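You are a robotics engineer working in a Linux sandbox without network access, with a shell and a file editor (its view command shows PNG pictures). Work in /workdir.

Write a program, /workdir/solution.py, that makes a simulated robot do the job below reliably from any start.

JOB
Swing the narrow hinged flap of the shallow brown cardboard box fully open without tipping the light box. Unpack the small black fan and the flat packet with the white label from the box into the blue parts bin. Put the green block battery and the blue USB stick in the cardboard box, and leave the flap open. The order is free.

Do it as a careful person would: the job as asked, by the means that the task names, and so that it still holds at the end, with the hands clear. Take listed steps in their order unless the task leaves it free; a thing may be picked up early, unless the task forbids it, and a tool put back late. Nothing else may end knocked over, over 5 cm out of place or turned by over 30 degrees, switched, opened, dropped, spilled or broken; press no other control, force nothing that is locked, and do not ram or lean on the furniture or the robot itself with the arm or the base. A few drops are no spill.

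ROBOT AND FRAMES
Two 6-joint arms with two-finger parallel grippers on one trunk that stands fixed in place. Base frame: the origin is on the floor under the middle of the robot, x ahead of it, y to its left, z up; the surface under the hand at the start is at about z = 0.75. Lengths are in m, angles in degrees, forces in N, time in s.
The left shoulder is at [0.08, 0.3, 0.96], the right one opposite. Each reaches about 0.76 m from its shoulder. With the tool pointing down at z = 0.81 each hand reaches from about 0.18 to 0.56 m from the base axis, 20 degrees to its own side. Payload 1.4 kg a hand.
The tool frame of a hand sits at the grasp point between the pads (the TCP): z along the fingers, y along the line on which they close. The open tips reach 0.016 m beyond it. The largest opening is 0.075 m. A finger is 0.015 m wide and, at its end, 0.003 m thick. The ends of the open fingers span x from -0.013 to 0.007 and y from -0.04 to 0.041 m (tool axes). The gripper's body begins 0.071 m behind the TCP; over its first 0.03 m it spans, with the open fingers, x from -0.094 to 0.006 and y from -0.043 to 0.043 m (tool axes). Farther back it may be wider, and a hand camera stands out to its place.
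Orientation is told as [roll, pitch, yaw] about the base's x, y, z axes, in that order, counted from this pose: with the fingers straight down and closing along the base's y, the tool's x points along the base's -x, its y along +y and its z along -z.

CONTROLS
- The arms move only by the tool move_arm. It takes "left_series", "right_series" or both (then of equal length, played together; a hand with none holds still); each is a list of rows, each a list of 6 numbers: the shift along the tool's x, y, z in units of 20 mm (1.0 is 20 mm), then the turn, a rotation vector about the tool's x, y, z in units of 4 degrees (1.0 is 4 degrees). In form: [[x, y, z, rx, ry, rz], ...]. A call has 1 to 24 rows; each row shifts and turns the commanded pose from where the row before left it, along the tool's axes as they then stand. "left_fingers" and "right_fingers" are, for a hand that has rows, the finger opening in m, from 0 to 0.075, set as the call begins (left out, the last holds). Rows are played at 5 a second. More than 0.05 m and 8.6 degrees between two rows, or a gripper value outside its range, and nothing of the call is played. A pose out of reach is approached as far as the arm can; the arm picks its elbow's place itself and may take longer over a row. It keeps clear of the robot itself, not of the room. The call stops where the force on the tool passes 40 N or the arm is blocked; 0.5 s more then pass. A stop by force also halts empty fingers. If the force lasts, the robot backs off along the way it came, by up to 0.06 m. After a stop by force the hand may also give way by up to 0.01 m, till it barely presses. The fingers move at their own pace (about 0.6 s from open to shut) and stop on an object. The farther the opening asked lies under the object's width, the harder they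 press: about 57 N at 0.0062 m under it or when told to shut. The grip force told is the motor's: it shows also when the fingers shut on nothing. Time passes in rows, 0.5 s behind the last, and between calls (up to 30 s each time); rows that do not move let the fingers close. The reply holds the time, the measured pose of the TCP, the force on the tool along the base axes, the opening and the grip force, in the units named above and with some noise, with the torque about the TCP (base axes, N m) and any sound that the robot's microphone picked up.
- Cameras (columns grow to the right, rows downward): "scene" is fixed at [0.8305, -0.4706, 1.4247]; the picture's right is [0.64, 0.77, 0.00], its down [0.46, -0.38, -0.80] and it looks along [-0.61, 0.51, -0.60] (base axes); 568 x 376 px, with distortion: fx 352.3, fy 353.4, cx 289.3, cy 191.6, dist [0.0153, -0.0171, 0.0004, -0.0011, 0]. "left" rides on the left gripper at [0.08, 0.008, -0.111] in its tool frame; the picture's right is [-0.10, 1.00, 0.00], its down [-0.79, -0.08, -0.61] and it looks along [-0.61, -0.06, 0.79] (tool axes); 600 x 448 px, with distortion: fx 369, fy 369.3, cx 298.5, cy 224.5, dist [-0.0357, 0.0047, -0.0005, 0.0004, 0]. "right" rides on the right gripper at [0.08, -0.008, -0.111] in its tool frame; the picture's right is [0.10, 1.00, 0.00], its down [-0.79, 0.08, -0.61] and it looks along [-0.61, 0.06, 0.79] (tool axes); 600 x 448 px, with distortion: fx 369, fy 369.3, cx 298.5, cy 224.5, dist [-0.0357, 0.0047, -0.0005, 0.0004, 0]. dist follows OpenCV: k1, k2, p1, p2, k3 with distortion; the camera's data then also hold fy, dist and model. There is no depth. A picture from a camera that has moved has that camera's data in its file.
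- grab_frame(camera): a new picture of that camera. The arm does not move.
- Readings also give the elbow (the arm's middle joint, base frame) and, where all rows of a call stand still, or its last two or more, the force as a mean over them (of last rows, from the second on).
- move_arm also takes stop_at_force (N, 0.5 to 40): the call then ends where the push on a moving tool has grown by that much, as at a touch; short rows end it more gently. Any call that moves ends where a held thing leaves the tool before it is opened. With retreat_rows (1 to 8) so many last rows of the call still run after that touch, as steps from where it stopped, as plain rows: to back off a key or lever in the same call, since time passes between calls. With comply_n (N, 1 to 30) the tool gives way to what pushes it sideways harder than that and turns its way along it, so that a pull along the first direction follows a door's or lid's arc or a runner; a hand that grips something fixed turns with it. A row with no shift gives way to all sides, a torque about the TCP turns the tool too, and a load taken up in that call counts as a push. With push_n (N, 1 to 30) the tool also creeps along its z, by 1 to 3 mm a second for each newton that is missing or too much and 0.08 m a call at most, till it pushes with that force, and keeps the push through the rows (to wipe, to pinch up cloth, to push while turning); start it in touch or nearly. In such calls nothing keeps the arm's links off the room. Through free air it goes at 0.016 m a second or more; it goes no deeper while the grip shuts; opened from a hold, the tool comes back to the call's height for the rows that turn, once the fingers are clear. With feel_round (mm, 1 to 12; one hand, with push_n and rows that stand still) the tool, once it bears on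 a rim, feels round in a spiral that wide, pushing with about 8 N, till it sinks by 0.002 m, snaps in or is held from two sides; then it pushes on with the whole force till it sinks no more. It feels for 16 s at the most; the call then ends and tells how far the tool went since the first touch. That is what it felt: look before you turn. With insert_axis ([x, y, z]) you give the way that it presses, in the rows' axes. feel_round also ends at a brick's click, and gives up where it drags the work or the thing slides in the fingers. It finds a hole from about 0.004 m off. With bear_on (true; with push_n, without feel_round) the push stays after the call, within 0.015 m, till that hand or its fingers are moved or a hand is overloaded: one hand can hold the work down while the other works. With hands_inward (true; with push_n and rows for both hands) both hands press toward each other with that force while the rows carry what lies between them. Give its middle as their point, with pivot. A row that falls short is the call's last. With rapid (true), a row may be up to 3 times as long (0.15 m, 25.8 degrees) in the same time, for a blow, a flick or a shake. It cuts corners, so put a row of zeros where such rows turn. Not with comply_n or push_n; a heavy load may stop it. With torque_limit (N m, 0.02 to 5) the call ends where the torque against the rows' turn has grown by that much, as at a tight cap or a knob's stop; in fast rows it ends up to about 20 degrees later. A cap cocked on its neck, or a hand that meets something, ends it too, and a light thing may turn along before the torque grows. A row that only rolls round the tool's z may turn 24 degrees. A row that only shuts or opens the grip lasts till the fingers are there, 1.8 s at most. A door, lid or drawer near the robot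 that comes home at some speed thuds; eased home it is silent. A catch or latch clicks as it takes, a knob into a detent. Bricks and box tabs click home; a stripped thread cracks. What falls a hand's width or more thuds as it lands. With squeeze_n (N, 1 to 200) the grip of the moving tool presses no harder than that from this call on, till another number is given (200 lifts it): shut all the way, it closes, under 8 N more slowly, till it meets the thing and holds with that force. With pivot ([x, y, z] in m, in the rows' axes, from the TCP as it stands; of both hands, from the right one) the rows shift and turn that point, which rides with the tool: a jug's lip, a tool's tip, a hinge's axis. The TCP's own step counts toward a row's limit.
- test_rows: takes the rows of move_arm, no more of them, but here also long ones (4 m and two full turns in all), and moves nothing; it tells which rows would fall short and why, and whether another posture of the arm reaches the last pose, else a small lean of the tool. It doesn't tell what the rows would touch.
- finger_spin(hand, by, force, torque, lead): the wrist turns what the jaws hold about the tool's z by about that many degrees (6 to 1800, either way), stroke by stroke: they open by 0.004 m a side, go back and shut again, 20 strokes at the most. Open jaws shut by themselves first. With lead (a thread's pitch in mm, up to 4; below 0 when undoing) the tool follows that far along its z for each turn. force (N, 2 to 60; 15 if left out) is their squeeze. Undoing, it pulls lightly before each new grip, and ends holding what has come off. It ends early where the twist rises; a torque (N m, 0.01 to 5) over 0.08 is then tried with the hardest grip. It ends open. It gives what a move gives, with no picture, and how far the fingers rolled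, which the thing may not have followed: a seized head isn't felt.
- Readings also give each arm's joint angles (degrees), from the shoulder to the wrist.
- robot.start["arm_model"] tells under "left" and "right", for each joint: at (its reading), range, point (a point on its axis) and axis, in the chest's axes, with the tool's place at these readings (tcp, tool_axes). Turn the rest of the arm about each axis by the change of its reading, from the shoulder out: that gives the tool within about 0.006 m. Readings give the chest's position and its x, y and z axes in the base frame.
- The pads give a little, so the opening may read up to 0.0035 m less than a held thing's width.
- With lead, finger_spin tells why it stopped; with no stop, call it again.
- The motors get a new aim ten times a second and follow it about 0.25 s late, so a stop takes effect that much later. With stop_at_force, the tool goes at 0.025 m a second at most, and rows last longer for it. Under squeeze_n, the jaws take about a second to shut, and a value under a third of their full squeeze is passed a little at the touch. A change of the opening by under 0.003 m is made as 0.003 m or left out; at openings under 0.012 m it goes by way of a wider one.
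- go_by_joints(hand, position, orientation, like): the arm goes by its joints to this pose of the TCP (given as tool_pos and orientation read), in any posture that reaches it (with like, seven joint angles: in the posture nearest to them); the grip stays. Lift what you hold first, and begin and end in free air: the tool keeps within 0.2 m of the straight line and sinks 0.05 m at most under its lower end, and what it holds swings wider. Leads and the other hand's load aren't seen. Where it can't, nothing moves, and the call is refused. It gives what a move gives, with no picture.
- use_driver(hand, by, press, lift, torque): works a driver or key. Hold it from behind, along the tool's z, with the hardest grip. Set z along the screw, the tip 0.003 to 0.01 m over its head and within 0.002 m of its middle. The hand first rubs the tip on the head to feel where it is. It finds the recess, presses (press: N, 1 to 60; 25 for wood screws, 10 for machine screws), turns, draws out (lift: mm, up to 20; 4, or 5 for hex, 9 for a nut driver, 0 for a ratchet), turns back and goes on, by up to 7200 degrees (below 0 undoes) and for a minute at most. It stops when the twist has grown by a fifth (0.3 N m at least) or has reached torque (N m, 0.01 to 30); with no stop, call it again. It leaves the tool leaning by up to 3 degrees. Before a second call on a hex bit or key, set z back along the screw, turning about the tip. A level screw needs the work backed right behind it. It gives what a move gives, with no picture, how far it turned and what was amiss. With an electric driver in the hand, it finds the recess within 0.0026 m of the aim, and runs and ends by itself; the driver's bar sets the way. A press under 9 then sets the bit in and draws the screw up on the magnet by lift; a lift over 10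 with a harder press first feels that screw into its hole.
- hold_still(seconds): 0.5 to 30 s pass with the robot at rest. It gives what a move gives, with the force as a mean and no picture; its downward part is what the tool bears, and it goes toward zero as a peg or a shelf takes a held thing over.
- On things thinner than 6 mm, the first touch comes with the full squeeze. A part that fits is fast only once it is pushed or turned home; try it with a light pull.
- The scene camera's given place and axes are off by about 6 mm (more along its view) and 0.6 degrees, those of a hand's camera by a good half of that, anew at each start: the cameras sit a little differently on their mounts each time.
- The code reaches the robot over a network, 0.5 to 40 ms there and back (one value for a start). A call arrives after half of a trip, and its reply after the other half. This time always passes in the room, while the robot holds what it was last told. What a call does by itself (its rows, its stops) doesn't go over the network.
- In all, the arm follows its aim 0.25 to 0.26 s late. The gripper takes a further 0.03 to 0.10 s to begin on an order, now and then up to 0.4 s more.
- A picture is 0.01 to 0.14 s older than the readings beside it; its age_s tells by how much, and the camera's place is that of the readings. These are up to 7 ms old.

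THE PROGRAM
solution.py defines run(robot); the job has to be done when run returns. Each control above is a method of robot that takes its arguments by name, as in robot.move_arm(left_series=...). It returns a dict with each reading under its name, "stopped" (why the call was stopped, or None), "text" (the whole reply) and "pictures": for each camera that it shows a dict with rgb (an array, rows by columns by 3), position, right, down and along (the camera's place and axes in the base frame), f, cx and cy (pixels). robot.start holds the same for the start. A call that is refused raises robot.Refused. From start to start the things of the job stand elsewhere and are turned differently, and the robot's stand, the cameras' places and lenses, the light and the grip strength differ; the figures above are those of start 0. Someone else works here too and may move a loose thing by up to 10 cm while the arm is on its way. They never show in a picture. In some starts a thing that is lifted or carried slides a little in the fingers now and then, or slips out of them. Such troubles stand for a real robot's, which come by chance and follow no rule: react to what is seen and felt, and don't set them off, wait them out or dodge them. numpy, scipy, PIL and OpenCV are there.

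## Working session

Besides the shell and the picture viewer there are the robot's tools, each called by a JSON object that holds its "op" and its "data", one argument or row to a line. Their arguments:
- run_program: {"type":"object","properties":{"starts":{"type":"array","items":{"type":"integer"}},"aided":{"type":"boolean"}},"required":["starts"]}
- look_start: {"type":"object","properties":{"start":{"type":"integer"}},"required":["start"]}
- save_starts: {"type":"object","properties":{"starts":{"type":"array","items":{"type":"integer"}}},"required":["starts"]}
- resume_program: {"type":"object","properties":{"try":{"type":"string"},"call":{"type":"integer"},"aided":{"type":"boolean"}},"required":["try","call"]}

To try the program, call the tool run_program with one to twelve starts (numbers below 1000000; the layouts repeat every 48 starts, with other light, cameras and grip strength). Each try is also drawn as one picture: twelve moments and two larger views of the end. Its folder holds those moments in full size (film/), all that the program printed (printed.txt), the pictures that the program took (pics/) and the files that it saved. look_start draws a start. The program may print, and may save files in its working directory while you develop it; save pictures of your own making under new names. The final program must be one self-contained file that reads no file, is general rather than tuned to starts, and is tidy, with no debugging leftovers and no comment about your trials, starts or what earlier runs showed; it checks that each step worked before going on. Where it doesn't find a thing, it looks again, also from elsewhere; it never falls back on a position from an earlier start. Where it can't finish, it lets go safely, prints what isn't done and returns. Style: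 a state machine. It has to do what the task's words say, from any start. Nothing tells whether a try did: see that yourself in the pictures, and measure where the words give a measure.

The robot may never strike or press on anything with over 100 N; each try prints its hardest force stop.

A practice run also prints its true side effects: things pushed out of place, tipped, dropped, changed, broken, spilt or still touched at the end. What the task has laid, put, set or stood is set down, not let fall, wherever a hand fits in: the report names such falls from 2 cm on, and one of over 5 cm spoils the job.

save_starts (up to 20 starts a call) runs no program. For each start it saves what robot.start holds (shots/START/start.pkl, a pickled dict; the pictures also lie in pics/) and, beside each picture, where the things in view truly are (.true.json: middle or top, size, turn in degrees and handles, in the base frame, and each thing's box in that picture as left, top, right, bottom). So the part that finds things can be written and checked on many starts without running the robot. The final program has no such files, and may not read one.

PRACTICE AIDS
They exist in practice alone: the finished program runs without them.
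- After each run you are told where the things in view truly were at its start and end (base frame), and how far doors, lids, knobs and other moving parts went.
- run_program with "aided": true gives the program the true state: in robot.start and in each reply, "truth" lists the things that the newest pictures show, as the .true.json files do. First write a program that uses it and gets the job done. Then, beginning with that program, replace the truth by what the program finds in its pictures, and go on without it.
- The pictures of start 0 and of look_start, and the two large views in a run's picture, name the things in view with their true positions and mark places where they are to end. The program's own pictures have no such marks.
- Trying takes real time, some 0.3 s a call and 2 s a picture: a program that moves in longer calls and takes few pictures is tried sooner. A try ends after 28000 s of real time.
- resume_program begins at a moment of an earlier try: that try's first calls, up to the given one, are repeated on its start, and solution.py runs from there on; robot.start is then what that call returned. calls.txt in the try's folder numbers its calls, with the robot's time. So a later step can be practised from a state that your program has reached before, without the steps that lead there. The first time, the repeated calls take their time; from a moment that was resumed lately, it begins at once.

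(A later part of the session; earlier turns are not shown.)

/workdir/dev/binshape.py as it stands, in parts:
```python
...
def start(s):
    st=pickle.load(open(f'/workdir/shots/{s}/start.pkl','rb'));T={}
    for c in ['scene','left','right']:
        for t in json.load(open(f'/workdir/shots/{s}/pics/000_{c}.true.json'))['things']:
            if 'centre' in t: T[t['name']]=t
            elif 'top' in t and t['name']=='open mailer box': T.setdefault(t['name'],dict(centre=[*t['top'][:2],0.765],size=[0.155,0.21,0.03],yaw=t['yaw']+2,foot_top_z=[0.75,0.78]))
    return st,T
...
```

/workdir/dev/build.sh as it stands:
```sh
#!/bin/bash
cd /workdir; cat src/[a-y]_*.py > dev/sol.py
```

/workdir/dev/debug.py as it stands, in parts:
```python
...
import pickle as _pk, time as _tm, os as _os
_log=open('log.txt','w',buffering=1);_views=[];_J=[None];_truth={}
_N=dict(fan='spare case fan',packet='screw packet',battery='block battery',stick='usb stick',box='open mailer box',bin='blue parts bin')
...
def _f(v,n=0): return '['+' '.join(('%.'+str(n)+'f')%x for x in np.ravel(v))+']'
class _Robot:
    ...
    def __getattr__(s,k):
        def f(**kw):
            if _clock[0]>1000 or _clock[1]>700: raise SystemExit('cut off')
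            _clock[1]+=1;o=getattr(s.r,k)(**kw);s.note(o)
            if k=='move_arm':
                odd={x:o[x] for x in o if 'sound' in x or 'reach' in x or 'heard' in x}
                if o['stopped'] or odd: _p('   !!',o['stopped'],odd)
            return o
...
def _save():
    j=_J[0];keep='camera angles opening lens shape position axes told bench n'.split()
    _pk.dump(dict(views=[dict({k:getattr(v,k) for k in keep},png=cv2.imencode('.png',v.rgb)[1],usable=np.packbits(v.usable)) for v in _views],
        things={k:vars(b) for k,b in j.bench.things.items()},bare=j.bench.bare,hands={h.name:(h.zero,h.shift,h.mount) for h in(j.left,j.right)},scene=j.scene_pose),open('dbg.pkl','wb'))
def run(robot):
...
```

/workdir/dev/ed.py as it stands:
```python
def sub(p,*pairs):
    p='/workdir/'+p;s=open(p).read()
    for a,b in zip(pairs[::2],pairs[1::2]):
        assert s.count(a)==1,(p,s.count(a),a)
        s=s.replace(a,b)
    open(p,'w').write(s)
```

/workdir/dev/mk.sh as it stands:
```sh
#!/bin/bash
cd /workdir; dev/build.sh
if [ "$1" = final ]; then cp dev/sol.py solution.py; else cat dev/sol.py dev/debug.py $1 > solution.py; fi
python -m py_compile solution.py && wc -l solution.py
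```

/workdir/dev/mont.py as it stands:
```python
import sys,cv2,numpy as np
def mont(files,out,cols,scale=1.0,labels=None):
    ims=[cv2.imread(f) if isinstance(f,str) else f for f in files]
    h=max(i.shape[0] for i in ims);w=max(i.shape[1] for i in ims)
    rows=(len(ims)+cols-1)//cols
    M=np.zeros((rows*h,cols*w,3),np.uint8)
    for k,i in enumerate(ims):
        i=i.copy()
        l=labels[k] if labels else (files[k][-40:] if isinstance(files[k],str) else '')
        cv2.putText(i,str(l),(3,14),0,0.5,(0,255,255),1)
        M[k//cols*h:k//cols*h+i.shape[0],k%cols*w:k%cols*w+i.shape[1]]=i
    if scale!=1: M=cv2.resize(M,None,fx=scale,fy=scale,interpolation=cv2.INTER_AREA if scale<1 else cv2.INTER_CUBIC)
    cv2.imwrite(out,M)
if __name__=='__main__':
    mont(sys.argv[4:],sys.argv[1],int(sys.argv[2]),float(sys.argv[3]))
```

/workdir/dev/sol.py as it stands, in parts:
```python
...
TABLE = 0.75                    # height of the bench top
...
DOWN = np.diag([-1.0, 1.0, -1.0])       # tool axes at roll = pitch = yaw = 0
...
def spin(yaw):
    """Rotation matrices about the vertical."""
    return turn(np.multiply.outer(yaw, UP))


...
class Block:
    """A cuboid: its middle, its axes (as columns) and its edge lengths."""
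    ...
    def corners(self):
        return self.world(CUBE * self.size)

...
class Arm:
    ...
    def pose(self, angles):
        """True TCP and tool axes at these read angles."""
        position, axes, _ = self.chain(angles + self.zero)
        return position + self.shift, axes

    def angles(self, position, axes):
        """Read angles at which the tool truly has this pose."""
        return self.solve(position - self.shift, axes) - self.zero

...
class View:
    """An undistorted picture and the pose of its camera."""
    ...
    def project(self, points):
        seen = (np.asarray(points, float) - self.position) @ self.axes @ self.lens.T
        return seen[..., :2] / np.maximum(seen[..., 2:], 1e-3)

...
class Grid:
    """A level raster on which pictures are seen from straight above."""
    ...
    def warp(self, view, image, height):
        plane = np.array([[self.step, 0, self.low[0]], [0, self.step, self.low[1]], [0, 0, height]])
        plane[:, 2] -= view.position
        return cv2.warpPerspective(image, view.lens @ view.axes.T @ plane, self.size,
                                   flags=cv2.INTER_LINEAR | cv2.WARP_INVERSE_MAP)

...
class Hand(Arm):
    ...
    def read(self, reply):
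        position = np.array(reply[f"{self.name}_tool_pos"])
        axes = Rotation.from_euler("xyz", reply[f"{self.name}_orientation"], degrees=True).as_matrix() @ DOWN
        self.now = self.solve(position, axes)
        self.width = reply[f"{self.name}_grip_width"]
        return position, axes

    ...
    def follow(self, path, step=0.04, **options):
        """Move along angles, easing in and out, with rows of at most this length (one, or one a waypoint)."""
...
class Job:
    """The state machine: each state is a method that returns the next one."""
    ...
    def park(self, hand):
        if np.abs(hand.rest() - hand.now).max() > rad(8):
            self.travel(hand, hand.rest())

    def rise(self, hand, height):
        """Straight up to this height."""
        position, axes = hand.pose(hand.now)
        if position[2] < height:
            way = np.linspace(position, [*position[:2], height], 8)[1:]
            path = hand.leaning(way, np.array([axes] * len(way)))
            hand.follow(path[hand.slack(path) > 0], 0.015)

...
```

{"op": "run_program", "data": {
  "starts": [1,4,5],
  "aided": true
}}

```text
start 1: the program ran to its end; ended at 498 s after 227 calls; force stops 0; side effects: none; picture: runs/012_start1/film.png
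truly, at the start (base frame, m): mailer flap middle [0.48, -0.233, 0.784], turned to 190.0 degrees (shut 190.0, open 0.0); spare case fan middle [0.456, -0.217, 0.766], turned -88.0 degrees; blue parts bin middle [0.354, 0.259, 0.812], turned -104.0 degrees; screw packet middle [0.465, -0.155, 0.76], turned 0.0 degrees; block battery middle [0.394, 0.018, 0.774], turned 56.0 degrees; open mailer box top [0.465, -0.175, 0.754], turned -90.0 degrees; usb stick middle [0.45, 0.006, 0.754], turned 86.0 degrees; open desktop computer middle [0.407, -0.448, 0.919], turned -161.0 degrees; usb plug middle [0.494, -0.333, 0.754], turned -155.0 degrees; cross screwdriver middle [0.535, 0.245, 0.765], turned -86.0 degrees; open mailer box middle [0.465, -0.175, 0.765], turned -88.0 degrees; usb lead middle [0.58, -0.188, 0.768]; hard drive middle [0.592, 0.405, 0.76], turned -89.0 degrees; grey network lead middle [0.618, -0.246, 0.755]; keyboard and mouse receiver middle [0.581, -0.411, 1.039], turned -161.0 degrees; grey network lead middle [0.641, -0.258, 0.756]
truly, at the end (base frame, m): mailer flap middle [0.482, -0.273, 0.771], turned to 3.9 degrees (shut 190.0, open 0.0); spare case fan middle [0.294, 0.275, 0.766], turned -13.0 degrees; blue parts bin middle [0.352, 0.259, 0.812], turned -104.0 degrees; screw packet middle [0.377, 0.227, 0.76], turned -105.0 degrees; block battery middle [0.509, -0.174, 0.778], turned 31.0 degrees; open mailer box top [0.465, -0.175, 0.754], turned -90.0 degrees; usb stick middle [0.424, -0.171, 0.758], turned 62.0 degrees; open desktop computer middle [0.407, -0.448, 0.919], turned -161.0 degrees; open mailer box middle [0.465, -0.175, 0.765], turned -88.0 degrees; usb plug middle [0.465, -0.362, 0.757], turned -179.0 degrees;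 keyboard and mouse receiver middle [0.581, -0.411, 1.039], turned -161.0 degrees; usb lead middle [0.574, -0.236, 0.763]; cross screwdriver middle [0.535, 0.245, 0.765], turned -86.0 degrees; hard drive middle [0.592, 0.405, 0.76], turned -89.0 degrees; grey network lead middle [0.618, -0.246, 0.755]; caps key middle [0.356, -0.58, 0.769], slid to -0.0 (shut 0.0, open 0.003)
truly, parts that move: mailer flap turns from 190 (shut) to 0 (open) degrees: 190 at the start, 3.9 to 190 on the way, 3.9 at the end; grave key slides from 0 (shut) to 3 (open) mm: -0 at the start, -0 to -0 on the way, -0 at the end; caps key slides from 0 (shut) to 3 (open) mm: -0 at the start, -0 to -0 on the way, -0 at the end; dock erase button slides from 0 (shut) to 2 (open) mm: -0 at the start, -0 to -0 on the way, -0 at the end; shift key slides from 0 (shut) to 3 (open) mm: -0 at the start, -0 to -0 on the way, -0 at the end; dock test button slides from 0 (shut) to 2 (open) mm: -0 at the start, -0 to -0 on the way, -0 at the end; dock clone button slides from 0 (shut) to 2 (open) mm: -0 at the start, -0 to -0 on the way, -0 at the end
done

start 4: the program crashed; ended at 1004 s after 383 calls; force stops 0; side effects: none; picture: runs/012_start4/film.png
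truly, at the start (base frame, m): mailer flap middle [0.48, -0.183, 0.784], turned to 190.0 degrees (shut 190.0, open 0.0); spare case fan middle [0.456, -0.167, 0.766], turned -88.0 degrees; blue parts bin middle [0.379, 0.265, 0.812], turned -164.0 degrees; screw packet middle [0.465, -0.105, 0.76], turned 0.0 degrees; block battery middle [0.307, 0.089, 0.774], turned -86.0 degrees; open mailer box top [0.465, -0.125, 0.754], turned -90.0 degrees; usb stick middle [0.424, 0.061, 0.754], turned 98.0 degrees; open desktop computer middle [0.407, -0.398, 0.919], turned -161.0 degrees; cross screwdriver middle [0.535, 0.295, 0.765], turned -86.0 degrees; usb plug middle [0.494, -0.283, 0.754], turned -155.0 degrees; open mailer box middle [0.465, -0.125, 0.765], turned -88.0 degrees; hard drive middle [0.592, 0.455, 0.76], turned -89.0 degrees; dock test button middle [0.659, 0.32, 0.777], slid to -0.0 (shut 0.0, open 0.002); dock erase button middle [0.659, 0.275, 0.777], slid to -0.0 (shut 0.0, open 0.002); dock clone button middle [0.659, 0.365, 0.777], slid to -0.0 (shut 0.0, open 0.002); memory module middle [0.54, 0.081, 0.752], turned 2.0 degrees
truly, at the end (base frame, m): mailer flap middle [0.487, -0.232, 0.797], turned to 144.1 degrees (shut 190.0, open 0.0); spare case fan middle [0.459, -0.21, 0.766], turned -78.0 degrees; blue parts bin middle [0.379, 0.265, 0.812], turned -164.0 degrees; screw packet middle [0.362, 0.321, 0.76], turned -75.0 degrees; block battery middle [0.519, -0.145, 0.778], turned -141.0 degrees; open mailer box top [0.464, -0.167, 0.754], turned -84.0 degrees; usb stick middle [0.416, -0.146, 0.758], turned 8.0 degrees; open desktop computer middle [0.407, -0.398, 0.919], turned -161.0 degrees; disc tray middle [0.254, -0.411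, 0.844], slid to 0.0 (shut 0.0, open 0.09); cross screwdriver middle [0.535, 0.295, 0.765], turned -86.0 degrees; open mailer box middle [0.464, -0.167, 0.765], turned -82.0 degrees; usb plug middle [0.486, -0.301, 0.756], turned -172.0 degrees; keyboard and mouse receiver middle [0.581, -0.361, 1.039], turned -161.0 degrees; usb lead middle [0.576, -0.179, 0.777]; hard drive middle [0.592, 0.455, 0.76], turned -89.0 degrees; dock erase button middle [0.659, 0.275, 0.777], slid to -0.0 (shut 0.0, open 0.002)
truly, parts that move: mailer flap turns from 190 (shut) to 0 (open) degrees: 190 at the start, 143.9 to 190 on the way, 144.1 at the end; dock test button slides from 0 (shut) to 2 (open) mm: -0 at the start, -0 to -0 on the way, -0 at the end; dock erase button slides from 0 (shut) to 2 (open) mm: -0 at the start, -0 to -0 on the way, -0 at the end; dock clone button slides from 0 (shut) to 2 (open) mm: -0 at the start, -0 to -0 on the way, -0 at the end; label print button slides from 0 (shut) to 2 (open) mm: -0 at the start, -0 to -0 on the way, -0 at the end; disc tray slides from 0 (shut) to 90 (open) mm: 0 at the start, 0 to 0 on the way, 0 at the end
fan: it does not stay where it was seen
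fan: it does not stay where it was seen
fan: it does not stay where it was seen
fan: it does not stay where it was seen
fan: it does not stay where it was seen
cut off

start 5: the program ran to its end; ended at 359 s after 180 calls; force stops 0; side effects: screw packet is still touched; picture: runs/012_start5/film.png
truly, at the start (base frame, m): mailer flap middle [0.53, -0.183, 0.784], turned to 190.0 degrees (shut 190.0, open 0.0); spare case fan middle [0.506, -0.167, 0.766], turned -88.0 degrees; blue parts bin middle [0.405, 0.292, 0.812], turned -63.0 degrees; screw packet middle [0.515, -0.105, 0.76], turned 0.0 degrees; block battery middle [0.464, 0.095, 0.774], turned 154.0 degrees; open mailer box top [0.515, -0.125, 0.754], turned -90.0 degrees; usb stick middle [0.413, 0.029, 0.754], turned 74.0 degrees; hard drive middle [0.32, -0.408, 1.009], turned -161.0 degrees; open desktop computer middle [0.457, -0.398, 0.919], turned -161.0 degrees; cross screwdriver middle [0.585, 0.295, 0.765], turned -86.0 degrees; shift key middle [0.387, -0.533, 0.768], slid to -0.0 (shut 0.0, open 0.003); usb plug middle [0.544, -0.283, 0.754], turned -155.0 degrees; caps key middle [0.406, -0.53, 0.769], slid to -0.0 (shut 0.0, open 0.003); fn key middle [0.367, -0.545, 0.767], slid to -0.0 (shut 0.0, open 0.003); tab key middle [0.425, -0.529, 0.77], slid to -0.0 (shut 0.0, open 0.003); grave key middle [0.444, -0.527, 0.771], slid to -0.0 (shut 0.0, open 0.003)
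truly, at the end (base frame, m): mailer flap middle [0.528, -0.242, 0.799], turned to 95.0 degrees (shut 190.0, open 0.0); spare case fan middle [0.513, -0.201, 0.766], turned -86.0 degrees; blue parts bin middle [0.405, 0.292, 0.812], turned -63.0 degrees; screw packet middle [0.305, -0.262, 0.942], turned 99.0 degrees; block battery middle [0.464, 0.095, 0.774], turned 154.0 degrees; open mailer box top [0.509, -0.157, 0.754], turned -88.0 degrees; usb stick middle [0.413, 0.029, 0.754], turned 74.0 degrees; hard drive middle [0.32, -0.408, 1.009], turned -161.0 degrees; disc tray middle [0.304, -0.411, 0.844], slid to 0.0 (shut 0.0, open 0.09); open desktop computer middle [0.457, -0.398, 0.919], turned -161.0 degrees; usb plug middle [0.514, -0.31, 0.755], turned 177.0 degrees; open mailer box middle [0.509, -0.157, 0.765], turned -86.0 degrees; shift key middle [0.387, -0.533, 0.768], slid to -0.0 (shut 0.0, open 0.003); caps key middle [0.406, -0.53, 0.769], slid to -0.0 (shut 0.0, open 0.003); fn key middle [0.367, -0.545, 0.767], slid to -0.0 (shut 0.0, open 0.003); tab key middle [0.425, -0.529, 0.77], slid to -0.0 (shut 0.0, open 0.003)
truly, parts that move: mailer flap turns from 190 (shut) to 0 (open) degrees: 190 at the start, 94.9 to 190 on the way, 95 at the end; shift key slides from 0 (shut) to 3 (open) mm: -0 at the start, -0 to -0 on the way, -0 at the end; caps key slides from 0 (shut) to 3 (open) mm: -0 at the start, -0 to -0 on the way, -0 at the end; fn key slides from 0 (shut) to 3 (open) mm: -0 at the start, -0 to -0 on the way, -0 at the end; tab key slides from 0 (shut) to 3 (open) mm: -0 at the start, -0 to -0 on the way, -0 at the end; grave key slides from 0 (shut) to 3 (open) mm: -0 at the start, -0 to -0 on the way, -0 at the end; letter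 a key slides from 0 (shut) to 3 (open) mm: -0 at the start, -0 to -0 on the way, -0 at the end; dock erase button slides from 0 (shut) to 2 (open) mm: -0 at the start, -0 to -0 on the way, -0 at the end
fan: no hand can take it where it lies
packet: it met something on the way down: stopped in row 4 (right hand): the force on the tool changed by as much as was asked; the commanded pose now lies on the row's line, as far along as the tool got
packet: it met something on the way down: stopped in row 3 (right hand): the force on the tool changed by as much as was asked; the commanded pose now lies on the row's line, as far along as the tool got
packet: it met something on the way down: stopped in row 3 (right hand): the force on the tool changed by as much as was asked; the commanded pose now lies on the row's line, as far along as the tool got
packet: it met something on the way down: stopped in row 2 (right hand): the force on the tool changed by as much as was asked; the commanded pose now lies on the row's line, as far along as the tool got
packet: it met something on the way down: stopped in row 3 (right hand): the force on the tool changed by as much as was asked; the commanded pose now lies on the row's line, as far along as the tool got
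packet: it met something on the way down: stopped in row 2 (right hand): the force on the tool changed by as much as was asked; the commanded pose now lies on the row's line, as far along as the tool got
packet: it met something on the way down: stopped in row 3 (right hand): the force on the tool changed by as much as was asked; the commanded pose now lies on the row's line, as far along as the tool got
packet: it met something on the way down: stopped in row 3 (right hand): the force on the tool changed by as much as was asked; the commanded pose now lies on the row's line, as far along as the tool got
packet: it met something on the way down: stopped in row 3 (right hand): the force on the tool changed by as much as was asked; the commanded pose now lies on the row's line, as far along as the tool got
packet: it met something on the way down: stopped in row 3 (right hand): the force on the tool changed by as much as was asked; the commanded pose now lies on the row's line, as far along as the tool got
not done: fan, packet, battery, stick
```

```bash
cd /workdir; for s in 1 4 5; do echo == $s; grep -n -A16 OPEN_FLAP runs/012_start$s/log.txt | cut -c1-150; tail -1 runs/012_start$s/log.txt | cut -c1-100; done; grep -A70 'PLAN packet' runs/012_start5/log.txt | head -75 | cut -c1-150
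```

```text
== 1
57:  88/146 #41 OPEN_FLAP flap
58- 116/167 #42     play r 2 [306 -254 960] miss [-1.3 -0.3 -0.5] w0.0 F [2 0 0] {'right_fingers': 0.0, 'squeeze_n': 30}
59- 119/170 #43     play r 10 [506 -143 880] miss [-1.4 2.4 3.7] w0.0 F [-6 -5 -2] 
60- 121/172 #44     play r 7 [511 -178 799] miss [1.7 0.2 2.3] w0.0 F [-3 -2 0] 
61- 122/173 #45     play r 3 [510 -179 798] miss [1.1 -0.2 1.6] w0.0 F [-1 0 0] 
62- 124/175 #46     play r 8 [508 -202 774] miss [-2.5 -0.7 -4.5] w0.0 F [4 4 -1] {'stop_at_force': 15}
63- 126/176 #47     play r 3 [509 -203 775] miss [-1.6 -1.3 -3.2] w0.0 F [-2 0 -2] 
64- 127/178 #48     play r 3 [512 -201 779] miss [1.3 0.2 0.5] w0.0 F [6 4 -2] 
65- 130/184 #49     play r 16 [511 -235 828] miss [-1.2 2.5 0.9] w0.0 F [5 3 -1] 
66- 134/190 #50     play r 16 [516 -277 788] miss [1.6 -2.0 4.6] w0.0 F [0 0 2] 
67- 135/193 #51     play r 3 [515 -275 785] miss [1.0 -0.1 1.3] w0.0 F [0 -0 2] 
68- 138/195 #52     play r 9 [512 -246 889] miss [-0.6 -0.7 -4.6] w0.0 F [6 0 -0] 
69- 139/197 #53     play r 2 [512 -246 888] miss [-0.5 -0.4 -0.5] w74.9 F [-3 -0 -0] {'right_fingers': 0.075}
70- 144/200 #54     play r 20 [462 -183 956] miss [-0.1 0.3 -1.0] w74.9 F [4 1 0] 
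71- 144/201 #55     view 17 right
72- 144/202 #55   see box [17] 0.56 [462 -172 765] yaw 3 [210 155 30] err [-3 3 0] moved [0 -2]
73- 144/203 #55   see fan [17] 0.74 [456 -212 766] yaw 93 [60 60 25] err [-0 5 0] moved [2 -20]
 498/699 #227     play l 12 [285 404 959] miss [-1.3 -1.5 -0.6] w74.9 F [3 0 2] 
== 4
58:  88/142 #41 OPEN_FLAP flap
59- 120/167 #42     play r 2 [317 -259 963] miss [-0.7 0.1 2.8] w0.0 F [-2 1 -1] {'right_fingers': 0.0, 'squeeze_n': 30}
60- 123/170 #43     play r 11 [440 -117 871] miss [-0.8 -0.8 -4.2] w0.0 F [-4 -6 -1] 
61- 125/172 #44     play r 7 [443 -150 797] miss [1.3 -0.3 1.6] w0.0 F [-0 -0 2] 
62- 126/173 #45     play r 3 [442 -152 796] miss [-0.1 -2.5 1.3] w0.0 F [3 3 0] 
63- 127/175 #46     play r 3 [442 -151 796] miss [-0.0 -1.8 0.9] w0.0 F [-1 -1 0] 
64- 128/177 #47     play r 3 [442 -151 796] miss [0.4 -1.1 1.1] w0.0 F [2 2 0] 
65- 131/181 #48     play r 8 [443 -172 794] miss [0.1 0.3 16.5] w0.0 F [3 5 6] {'stop_at_force': 15}
66- 132/182 #49     play r 3 [443 -173 792] miss [0.1 -0.4 15.1] w0.0 F [-0 4 12] 
67- 133/184 #50     play r 3 [443 -174 791] miss [0.4 -1.2 14.4] w0.0 F [-5 1 17] 
68- 134/186 #51     play r 3 [443 -175 790] miss [0.6 -2.0 13.3] w0.0 F [2 7 19] 
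69- 138/193 #52     play r 15 [449 -199 794] miss [5.2 13.5 -21.8] w0.0 F [-1 7 17] 
70- 141/199 #53     play r 15 [449 -229 793] miss [3.8 3.3 6.5] w0.0 F [-4 3 29] 
71- 142/201 #54     play r 3 [448 -230 791] miss [3.2 2.9 4.3] w0.0 F [-6 3 31] 
72- 143/204 #55     play r 3 [447 -230 790] miss [2.7 2.2 3.6] w0.0 F [-6 4 32] 
73- 144/206 #56     play r 3 [447 -231 789] miss [2.1 1.5 2.8] w0.0 F [-3 6 33] 
74- 147/209 #57     play r 9 [426 -220 830] miss [-17.3 -17.5 -66.4] w0.0 F [-0 -0 -2] 
1004/1413 #383     play l 17 [384 292 971] miss [-0.6 0.7 -2.8] w74.9 F [-4 -1 -1] 
== 5
59:  91/155 #42 OPEN_FLAP flap
60- 122/177 #43     play r 2 [310 -255 962] miss [-0.8 -0.0 0.4] w0.0 F [2 -0 -0] {'right_fingers': 0.0, 'squeeze_n': 30}
61- 124/179 #44     play r 11 [489 -101 873] miss [-0.2 4.0 -1.4] w0.0 F [0 -0 -0] 
62- 126/181 #45     play r 7 [491 -141 795] miss [0.2 -3.2 1.1] w0.0 F [-6 -6 2] 
63- 127/182 #46     play r 3 [490 -140 795] miss [-0.5 -1.7 0.3] w0.0 F [-9 -9 2] 
64- 130/185 #47     play r 8 [499 -160 793] miss [6.7 1.0 16.7] w0.0 F [3 4 3] {'stop_at_force': 15}
65- 131/187 #48     play r 3 [498 -160 791] miss [6.1 0.7 14.9] w0.0 F [-0 1 9] 
66- 132/189 #49     play r 3 [498 -161 791] miss [6.0 0.3 14.5] w0.0 F [-2 1 12] 
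67- 133/190 #50     play r 3 [498 -161 790] miss [5.9 0.2 13.8] w0.0 F [-3 -0 15] 
68- 137/197 #51     play r 15 [494 -206 790] miss [-0.2 -5.2 -26.2] w0.0 F [3 2 8] 
69- 140/206 #52     play r 15 [486 -223 784] miss [-9.7 -0.3 -1.1] w0.0 F [-0 2 15] 
70- 141/208 #53     play r 3 [487 -223 783] miss [-8.6 -0.4 -1.6] w0.0 F [-5 -0 17] 
71- 142/210 #54     play r 3 [488 -222 784] miss [-7.6 0.6 -1.3] w0.0 F [-5 -1 17] 
72- 144/212 #55     play r 3 [499 -221 784] miss [3.8 1.1 -1.2] w0.0 F [-9 -2 16] 
73- 146/216 #56     play r 9 [489 -195 862] miss [-4.5 -2.4 -33.2] w0.0 F [0 -0 -1] 
74- 148/218 #57     play r 2 [490 -195 863] miss [0.2 -0.1 1.5] w75.0 F [1 -1 -2] {'right_fingers': 0.075}
75- 151/221 #58     play r 14 [495 -174 905] miss [0.6 0.0 1.9] w75.0 F [-4 -2 1] 
 359/542 #180     play r 22 [308 -260 963] miss [1.9 -3.3 3.1] w54.0 F [2 1 1] 
 161/235 #64 PLAN packet
 161/238 #64   plan right -> None cost 2.4 lean 0 roll 99 open 75 cpu 3.2
 165/241 #65     play r 2 [505 -117 938] miss [0.1 0.2 0.0] w75.0 F [-4 -3 -1] {'right_fingers': 0.075}
 171/248 #66     play r 23 [458 -147 902] miss [1.3 1.1 0.9] w75.0 F [-1 -0 0] 
 176/253 #67     play r 23 [509 -139 882] miss [-1.0 -1.7 0.6] w75.0 F [-5 -1 0] 
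 176/255 #68     view 18 scene
 176/256 #68   see box [18] 0.25 [511 -150 765] yaw 4 [210 155 30] err [2 6 0] moved [2 2]
 176/256 #68   see bin [18] 0.73 [400 301 812] yaw 29 [235 148 125] err [-5 9 0] moved [-3 3]
 176/257 #68   see battery [18] 0.57 [463 101 772] yaw 152 [26 18 45] err [-1 6 -2] moved [-0 1]
 176/257 #68   see stick [18] 0.30 [456 105 754] yaw 151 [44 18 9] err [43 76 0] moved [44 78]
 176/258 #68   see fan [18] 0.35 [788 405 762] yaw 5 [60 60 25] err [285 606 -4] moved [70 120]
 176/262 #69     view 19 right
 176/263 #69   see packet [19] 0.84 [512 -140 760] yaw 3 [55 45 12] err [3 5 0] moved [1 -2]
 182/266 #70     play r 6 [512 -140 812] miss [0.5 -0.5 0.1] w75.0 F [-1 0 1] {'right_fingers': 0.075}
 182/267 #71     view 20 right
 182/268 #71   see packet [20] 0.84 [512 -141 760] yaw 4 [55 45 12] err [3 4 0] moved [0 -1]
 182/269 #71 PICK packet
 185/271 #72     play r 5 [512 -140 783] miss [-0.5 -0.4 -0.8] w75.0 F [-0 -0 1] {'stop_at_force': 15}
 186/273 #73     play r 3 [512 -140 773] miss [-0.1 0.3 2.0] w75.0 F [-2 -0 3] {'stop_at_force': 15}
 188/274 #74     play r 3 [512 -139 773] miss [-0.1 0.4 1.8] w75.0 F [-1 0 3] 
 189/277 #75     play r 2 [512 -139 773] miss [0.2 0.7 -0.6] w54.1 F [3 2 3] {'right_fingers': 0.0, 'squeeze_n': 30}
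 192/281 #76     play r 11 [511 -141 872] miss [-1.2 -1.3 -9.2] w54.1 F [1 0 -2] 
 192/281 #76 CARRY packet
 196/286 #77     play r 19 [359 102 883] miss [1.2 2.5 4.1] w54.1 F [4 4 -0] 
 196/288 #78     view 21 scene
 196/289 #78   see box [21] 0.69 [511 -152 765] yaw 5 [210 155 30] err [2 5 0] moved [2 0]
 196/289 #78   see bin [21] 0.58 [401 300 812] yaw 28 [235 148 125] err [-4 8 0] moved [-2 2]
 196/290 #78   see battery [21] 0.58 [463 101 772] yaw 150 [26 18 45] err [-1 6 -2] moved [-0 1]
 196/290 #78   see stick [21] 0.57 [410 28 754] yaw 74 [44 18 9] err [-3 -1 0] moved [-2 0]
 196/291 #78   see fan [21] 0.36 [788 405 762] yaw 4 [60 60 25] err [275 606 -4] moved [70 120]
 196/296 #79     view 22 right
 196/296 #79   release cost 4.9 [360 100 756]
 196/296 #79 PLACE packet
 201/298 #80     play r 3 [357 97 875] miss [-0.9 -2.8 -3.4] w54.1 F [-11 -10 -2] 
 202/300 #81     play r 3 [358 103 883] miss [0.5 2.8 3.9] w54.1 F [6 6 1] 
 204/301 #82     play r 3 [358 100 876] miss [-0.1 0.1 -2.5] w54.1 F [3 4 -0] 
 206/305 #83     play r 9 [358 99 810] miss [-0.2 -1.0 1.5] w54.1 F [-1 0 2] 
 208/307 #84    !! stopped in row 4 (right hand): the force on the tool changed by as much as was asked; the commanded pose now lies on the row's line
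 208/307 #84     play r 5 [354 97 784] miss [-3.5 -3.1 3.3] w54.1 F [8 8 -3] {'stop_at_force': 15}
 208/307 #84 TROUBLE it met something on the way down: stopped in row 4 (right hand): the force on the tool changed by as much as was asked; the comma
 208/307 #84 RECOVER packet
 208/309 #85     play l 1 [281 406 964] miss [0.0 0.0 0.1] w75.0 F [1 0 -1] 
 209/310 #86     play l 2 [281 406 964] miss [0.0 0.0 0.0] w75.0 F [1 1 0] {'left_fingers': 0.075}
 210/311 #87     play r 1 [354 97 784] miss [-0.3 0.1 -0.1] w54.1 F [4 3 -1] 
 213/316 #88     play r 14 [356 96 937] miss [1.6 -1.1 7.5] w54.1 F [-3 -2 -1] 
 213/316 #88 CARRY packet
 215/317 #89     play r 3 [357 100 882] miss [-1.3 -0.1 3.7] w54.1 F [0 -0 1] 
 215/318 #90     view 23 scene
 215/319 #90   see box [23] 0.70 [511 -152 765] yaw 5 [210 155 30] err [2 5 0] moved [2 0]
 215/319 #90   see bin [23] 0.59 [401 300 812] yaw 28 [235 148 125] err [-4 8 0] moved [-2 2]
 215/320 #90   see battery [23] 0.58 [463 101 772] yaw 150 [26 18 45] err [-1 6 -2] moved [-0 1]
 215/320 #90   see stick [23] 0.57 [410 28 754] yaw 74 [44 18 9] err [-3 -1 0] moved [-2 0]
 215/322 #90   see fan [23] 0.35 [788 405 762] yaw 4 [60 60 25] err [275 606 -4] moved [70 120]
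 215/326 #91     view 24 right
 215/326 #91   release cost 4.9 [360 100 756]
 215/326 #91 PLACE packet
 219/327 #92     play r 3 [357 101 878] miss [-0.4 1.1 -0.2] w54.1 F [0 -0 -1] 
 222/330 #93     play r 9 [359 101 811] miss [0.7 1.4 2.1] w54.1 F [-0 0 1] 
 223/331 #94     play r 3 [357 98 804] miss [-1.0 -2.0 -5.1] w54.1 F [5 5 0] 
 224/333 #95     play r 3 [359 101 807] miss [0.9 0.6 -1.9] w54.1 F [-3 -2 -2] 
 225/334 #96     play r 3 [357 99 804] miss [-1.1 -1.4 -4.5] w54.1 F [6 5 -1] 
 226/336 #97    !! stopped in row 3 (right hand): the force on the tool changed by as much as was asked; the commanded pose now lies on the row's line
 226/336 #97     play r 4 [356 98 795] miss [-2.2 -1.6 14.0] w54.1 F [2 3 -0] {'stop_at_force': 15}
 226/336 #97 TROUBLE it met something on the way down: stopped in row 3 (right hand): the force on the tool changed by as much as was asked; the comma
 226/336 #97 RECOVER packet
 227/337 #98     play l 1 [281 406 964] miss [0.0 0.0 0.0] w75.0 F [1 -0 -0] 
 228/338 #99     play l 2 [281 406 964] miss [0.0 0.0 0.0] w75.0 F [1 -0 0] {'left_fingers': 0.075}
 229/340 #100     play r 1 [356 98 795] miss [0.0 0.0 0.0] w54.1 F [2 2 -1] 
 232/343 #101     play r 13 [356 96 932] miss [0.6 -1.9 1.5] w54.1 F [2 2 -1] 
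 232/343 #101 CARRY packet
 233/345 #102     play r 3 [357 101 881] miss [-1.1 1.0 2.5] w54.1 F [-5 -7 -2] 
```

View /workdir/runs/012_start5/film.png

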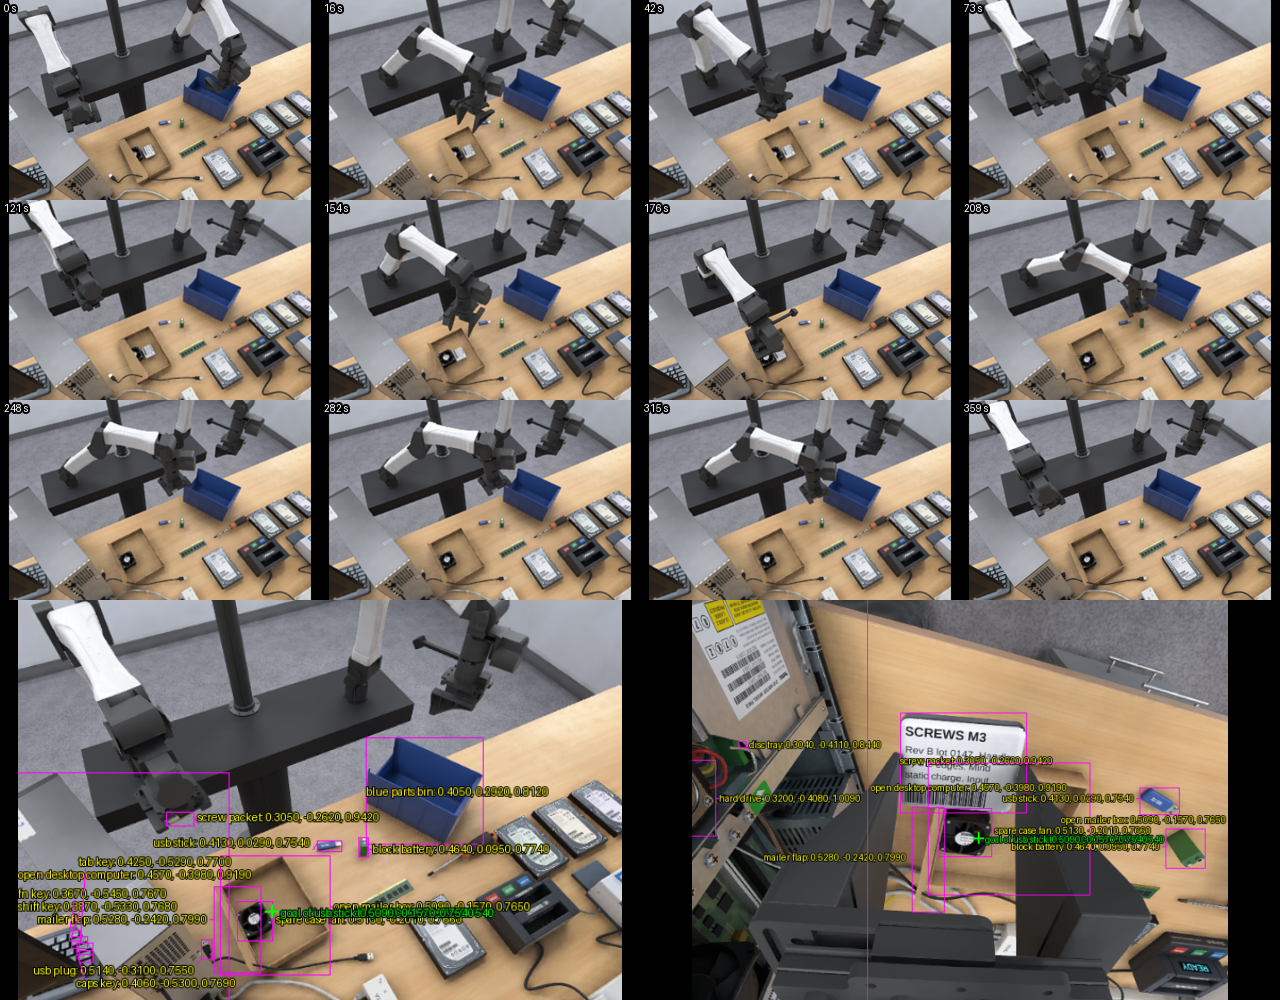

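```bash
cd /workdir && ls runs/012_start1; sed -n 1,6p runs/012_start1/calls.txt | cut -c1-400
```

```text
calls.txt
dbg.pkl
film
film.png
log.txt
pics
printed.txt
solution.py
1 2.0 s move_arm
2 2.0 s grab_frame
3 6.9 s move_arm
4 8.8 s move_arm
5 8.9 s grab_frame
6 15.7 s move_arm
```

```bash
cd /workdir && python - <<'E'
import sys;sys.path.insert(0,'dev')
from ed import sub
sub('dev/debug.py',"            if k=='move_arm':\n","            if k=='move_arm':\n                _moves.append((kw,{x:o[x] for x in o if x not in('pictures','text','truth')}))\n",
"_views=[];","_views=[];_moves=[];","scene=j.scene_pose)","scene=j.scene_pose,moves=_moves,start={x:v for x,v in j.robot.start.items() if x not in('pictures','text')})")
E
cat > dev/x_lag.py <<'E'
def run(robot):
    j=Job(_Robot(robot));_J[0]=j;h=j.right;r=j.robot
    j.rise(j.left,0.95);j.park(j.left)
    for P in ([0.36,0.09,0.9],[0.45,-0.15,0.88]):
        P=np.array(P);hd=np.arctan2(*(P-h.base)[1::-1])
        h.follow([h.angles(P,spin(hd)@DOWN)])
        for ax in (2,0,1):
            o=[]
            for d in (2,2,2,2,-2,-2,-2,-2,-2,-2,6,-6,6,-4,4,-4):
                p0,R=h.pose(h.now);row=[0]*6;row[ax]=d/20/3
                h.read(r.move_arm(right_series=[row]*3));p1,_=h.pose(h.now)
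                o.append('%d>%.1f'%(d,(R.T@(p1-p0))[ax]*1000))
            p0=p1;h.read(r.hold_still(seconds=4));o.append('creep '+_f((h.pose(h.now)[0]-p0)*1000,1))
            print(P,ax,' '.join(o))
    _save()
E
dev/mk.sh dev/x_lag.py
```

```text
1651 solution.py
```

{"op": "run_program", "data": {
  "starts": [5],
  "aided": true
}}

```text
start 5: the program crashed; ended at 4 s after 2 calls; force stops 0; side effects: none; picture: runs/013_start5/film.png
truly, at the start (base frame, m): mailer flap middle [0.53, -0.183, 0.784], turned to 190.0 degrees (shut 190.0, open 0.0); spare case fan middle [0.506, -0.167, 0.766], turned -88.0 degrees; blue parts bin middle [0.405, 0.292, 0.812], turned -63.0 degrees; screw packet middle [0.515, -0.105, 0.76], turned 0.0 degrees; block battery middle [0.464, 0.095, 0.774], turned 154.0 degrees; open mailer box top [0.515, -0.125, 0.754], turned -90.0 degrees; usb stick middle [0.413, 0.029, 0.754], turned 74.0 degrees; hard drive middle [0.32, -0.408, 1.009], turned -161.0 degrees; open desktop computer middle [0.457, -0.398, 0.919], turned -161.0 degrees; cross screwdriver middle [0.585, 0.295, 0.765], turned -86.0 degrees; shift key middle [0.387, -0.533, 0.768], slid to -0.0 (shut 0.0, open 0.003); usb plug middle [0.544, -0.283, 0.754], turned -155.0 degrees; caps key middle [0.406, -0.53, 0.769], slid to -0.0 (shut 0.0, open 0.003); fn key middle [0.367, -0.545, 0.767], slid to -0.0 (shut 0.0, open 0.003); tab key middle [0.425, -0.529, 0.77], slid to -0.0 (shut 0.0, open 0.003); grave key middle [0.444, -0.527, 0.771], slid to -0.0 (shut 0.0, open 0.003)
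truly, at the end (base frame, m): mailer flap middle [0.53, -0.183, 0.784], turned to 190.0 degrees (shut 190.0, open 0.0); spare case fan middle [0.506, -0.167, 0.766], turned -88.0 degrees; blue parts bin middle [0.405, 0.292, 0.812], turned -63.0 degrees; screw packet middle [0.515, -0.105, 0.76], turned 0.0 degrees; block battery middle [0.464, 0.095, 0.774], turned 154.0 degrees; open mailer box top [0.515, -0.125, 0.754], turned -90.0 degrees; usb stick middle [0.413, 0.029, 0.754], turned 74.0 degrees; hard drive middle [0.32, -0.408, 1.009], turned -161.0 degrees; open desktop computer middle [0.457, -0.398, 0.919], turned -161.0 degrees; shift key middle [0.387, -0.533, 0.768], slid to -0.0 (shut 0.0, open 0.003); usb plug middle [0.544, -0.283, 0.754], turned -155.0 degrees; caps key middle [0.406, -0.53, 0.769], slid to -0.0 (shut 0.0, open 0.003); fn key middle [0.367, -0.545, 0.767], slid to -0.0 (shut 0.0, open 0.003); tab key middle [0.425, -0.529, 0.77], slid to -0.0 (shut 0.0, open 0.003); grave key middle [0.444, -0.527, 0.771], slid to -0.0 (shut 0.0, open 0.003); letter a key middle [0.403, -0.555, 0.769], slid to -0.0 (shut 0.0, open 0.003)
truly, parts that move: mailer flap turns from 190 (shut) to 0 (open) degrees: 190 at the start, 190 to 190 on the way, 190 at the end; shift key slides from 0 (shut) to 3 (open) mm: -0 at the start, -0 to -0 on the way, -0 at the end; caps key slides from 0 (shut) to 3 (open) mm: -0 at the start, -0 to -0 on the way, -0 at the end; fn key slides from 0 (shut) to 3 (open) mm: -0 at the start, -0 to -0 on the way, -0 at the end; tab key slides from 0 (shut) to 3 (open) mm: -0 at the start, -0 to -0 on the way, -0 at the end; grave key slides from 0 (shut) to 3 (open) mm: -0 at the start, -0 to -0 on the way, -0 at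 the end; letter a key slides from 0 (shut) to 3 (open) mm: -0 at the start, -0 to -0 on the way, -0 at the end
  r = _umath_linalg.det(a, signature=signature)
Traceback (most recent call last):
  File "solution.py", line 1642, in run
    h.follow([h.angles(P,spin(hd)@DOWN)])
    ~~~~~~~~^^^^^^^^^^^^^^^^^^^^^^^^^^^^^
  File "solution.py", line 766, in follow
    turned = norm(rotvec(axes[:-1].transpose(0, 2, 1) @ axes[1:]))
                  ~~~~~~^^^^^^^^^^^^^^^^^^^^^^^^^^^^^^^^^^^^^^^^^
  File "solution.py", line 36, in rotvec
    return Rotation.from_matrix(matrix).as_rotvec()
           ~~~~~~~~~~~~~~~~~~~~^^^^^^^^
  File "scipy/spatial/transform/_rotation.pyx", line 1159, in scipy.spatial.transform._rotation.Rotation.from_matrix
numpy.linalg.LinAlgError: SVD did not converge
```

```bash
cd /workdir && sed -i 's/\[0.36,0.09,0.9\]/[0.355,0.095,0.85]/; s/h.angles(P,spin(hd)@DOWN)/h.leaning(P,spin(hd)@DOWN)/' dev/x_lag.py && dev/mk.sh dev/x_lag.py
```

```text
1651 solution.py
```

{"op": "run_program", "data": {
  "starts": [5],
  "aided": true
}}

```text
start 5: the program ran to its end; ended at 147 s after 106 calls; force stops 0; side effects: none; picture: runs/014_start5/film.png
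truly, at the start (base frame, m): mailer flap middle [0.53, -0.183, 0.784], turned to 190.0 degrees (shut 190.0, open 0.0); spare case fan middle [0.506, -0.167, 0.766], turned -88.0 degrees; blue parts bin middle [0.405, 0.292, 0.812], turned -63.0 degrees; screw packet middle [0.515, -0.105, 0.76], turned 0.0 degrees; block battery middle [0.464, 0.095, 0.774], turned 154.0 degrees; open mailer box top [0.515, -0.125, 0.754], turned -90.0 degrees; usb stick middle [0.413, 0.029, 0.754], turned 74.0 degrees; hard drive middle [0.32, -0.408, 1.009], turned -161.0 degrees; open desktop computer middle [0.457, -0.398, 0.919], turned -161.0 degrees; cross screwdriver middle [0.585, 0.295, 0.765], turned -86.0 degrees; shift key middle [0.387, -0.533, 0.768], slid to -0.0 (shut 0.0, open 0.003); usb plug middle [0.544, -0.283, 0.754], turned -155.0 degrees; caps key middle [0.406, -0.53, 0.769], slid to -0.0 (shut 0.0, open 0.003); fn key middle [0.367, -0.545, 0.767], slid to -0.0 (shut 0.0, open 0.003); tab key middle [0.425, -0.529, 0.77], slid to -0.0 (shut 0.0, open 0.003); grave key middle [0.444, -0.527, 0.771], slid to -0.0 (shut 0.0, open 0.003)
truly, at the end (base frame, m): mailer flap middle [0.53, -0.183, 0.784], turned to 190.0 degrees (shut 190.0, open 0.0); spare case fan middle [0.506, -0.167, 0.766], turned -88.0 degrees; blue parts bin middle [0.405, 0.292, 0.812], turned -63.0 degrees; screw packet middle [0.515, -0.105, 0.76], turned 0.0 degrees; block battery middle [0.464, 0.095, 0.774], turned 154.0 degrees; open mailer box top [0.515, -0.125, 0.754], turned -90.0 degrees; usb stick middle [0.413, 0.029, 0.754], turned 74.0 degrees; open mailer box middle [0.515, -0.125, 0.765], turned -88.0 degrees; usb plug middle [0.544, -0.283, 0.754], turned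 -155.0 degrees; usb lead middle [0.63, -0.138, 0.768]; open desktop computer middle [0.457, -0.398, 0.919], turned -161.0 degrees; grey network lead middle [0.668, -0.196, 0.755]; grey network lead middle [0.691, -0.208, 0.756]; memory module middle [0.59, 0.081, 0.752], turned 2.0 degrees; grey network lead middle [0.711, -0.236, 0.757]; keyboard and mouse receiver middle [0.631, -0.361, 1.039], turned -161.0 degrees
truly, parts that move: mailer flap turns from 190 (shut) to 0 (open) degrees: 190 at the start, 190 to 190 on the way, 190 at the end; shift key slides from 0 (shut) to 3 (open) mm: -0 at the start, -0 to -0 on the way, -0 at the end; caps key slides from 0 (shut) to 3 (open) mm: -0 at the start, -0 to -0 on the way, -0 at the end; fn key slides from 0 (shut) to 3 (open) mm: -0 at the start, -0 to -0 on the way, -0 at the end; tab key slides from 0 (shut) to 3 (open) mm: -0 at the start, -0 to -0 on the way, -0 at the end; grave key slides from 0 (shut) to 3 (open) mm: -0 at the start, -0 to -0 on the way, -0 at the end; letter a key slides from 0 (shut) to 3 (open) mm: -0 at the start, -0 to -0 on the way, -0 at the end; dock erase button slides from 0 (shut) to 2 (open) mm: -0 at the start, -0 to -0 on the way, -0 at the end
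[0.355 0.095 0.85 ] 2 2>1.8 2>1.8 2>3.1 2>2.2 -2>-0.4 -2>-1.1 -2>-0.3 -2>-0.6 -2>-0.8 -2>-1.8 6>0.3 -6>-0.2 6>1.1 -4>0.5 4>0.4 -4>-0.2 creep [0.1 0.1 0.1]
[0.355 0.095 0.85 ] 0 2>1.8 2>3.6 2>2.2 2>2.1 -2>-0.7 -2>-4.8 -2>-3.9 -2>-2.2 -2>-1.9 -2>-2.8 6>12.7 -6>-11.6 6>11.6 -4>-7.5 4>4.9 -4>-6.7 creep [0.7 0.3 0.8]
[0.355 0.095 0.85 ] 1 2>1.4 2>1.7 2>2.0 2>2.6 -2>-0.9 -2>-0.9 -2>-1.3 -2>-3.1 -2>-1.7 -2>-2.1 6>3.0 -6>-2.9 6>3.0 -4>-1.6 4>1.6 -4>-1.8 creep [0.0 -0.2 -1.4]
[ 0.45 -0.15  0.88] 2 2>1.0 2>0.8 2>1.3 2>3.0 -2>-0.2 -2>-0.2 -2>-1.2 -2>-1.0 -2>-2.4 -2>-2.5 6>0.8 -6>-0.4 6>0.4 -4>-0.1 4>0.8 -4>0.2 creep [0.0 0.2 0.3]
[ 0.45 -0.15  0.88] 0 2>0.2 2>3.9 2>2.0 2>2.0 -2>-0.0 -2>-3.4 -2>-2.9 -2>-2.7 -2>-1.7 -2>-2.6 6>6.4 -6>-6.5 6>6.9 -4>-3.4 4>2.4 -4>-1.4 creep [0.9 0.1 0.6]
[ 0.45 -0.15  0.88] 1 2>1.0 2>1.5 2>1.9 2>1.7 -2>-1.2 -2>-0.3 -2>-0.8 -2>-1.8 -2>-0.8 -2>-3.1 6>2.2 -6>-2.2 6>2.2 -4>-1.7 4>1.8 -4>-1.3 creep [0.0 -0.4 -0.2]
```

```bash
cd /workdir && cat > dev/rundbg.py <<'E'
import sys,pickle,types
sys.path.insert(0,'/workdir/dev')
from sol import *
from mont import mont
def load(run):
    d=pickle.load(open('/workdir/runs/%s/dbg.pkl'%run,'rb'));V=[]
    for x in d['views']:
        v=View.__new__(View);v.__dict__.update(x);v.rgb=cv2.imdecode(x['png'],1);v.usable=np.unpackbits(x['usable'])[:v.shape[0]*v.shape[1]].reshape(v.shape)>0
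        v.log=np.log(cv2.GaussianBlur(v.rgb.astype(np.float32),(0,0),0.7)+6);v.features=None;v.maps={};V.append(v)
    d['views']=V;d['things']={k:Block(**b) for k,b in d['things'].items()}
    return types.SimpleNamespace(**d)
def bgr(v): return np.ascontiguousarray(v.rgb[...,::-1])
def draw(im,v,b,c=(0,0,255)):
    p=v.project(b.corners())
    for i in range(8):
        for k in (1,2,4):
            if not i&k: cv2.line(im,tuple(np.int32(np.clip(p[i],-3000,3000)*16)),tuple(np.int32(np.clip(p[i|k],-3000,3000)*16)),c,1,16,4)
    return im
def top(v,c,half=(0.2,0.2),step=0.0008,h=TABLE+0.01):
    g=Grid(np.array(c[:2])-half,np.array(c[:2])+half,step);return np.ascontiguousarray(g.warp(v,bgr(v),h)[::-1])
if __name__=='__main__':
    d=load(sys.argv[1]);n=list(map(int,sys.argv[2:]));mont([bgr(d.views[k]) for k in n],'/workdir/v/a.png',3 if len(n)!=4 else 2,1,n)
E
python dev/rundbg.py 012_start1 2 4 6 8 17 19
```

```text
(no output)
```

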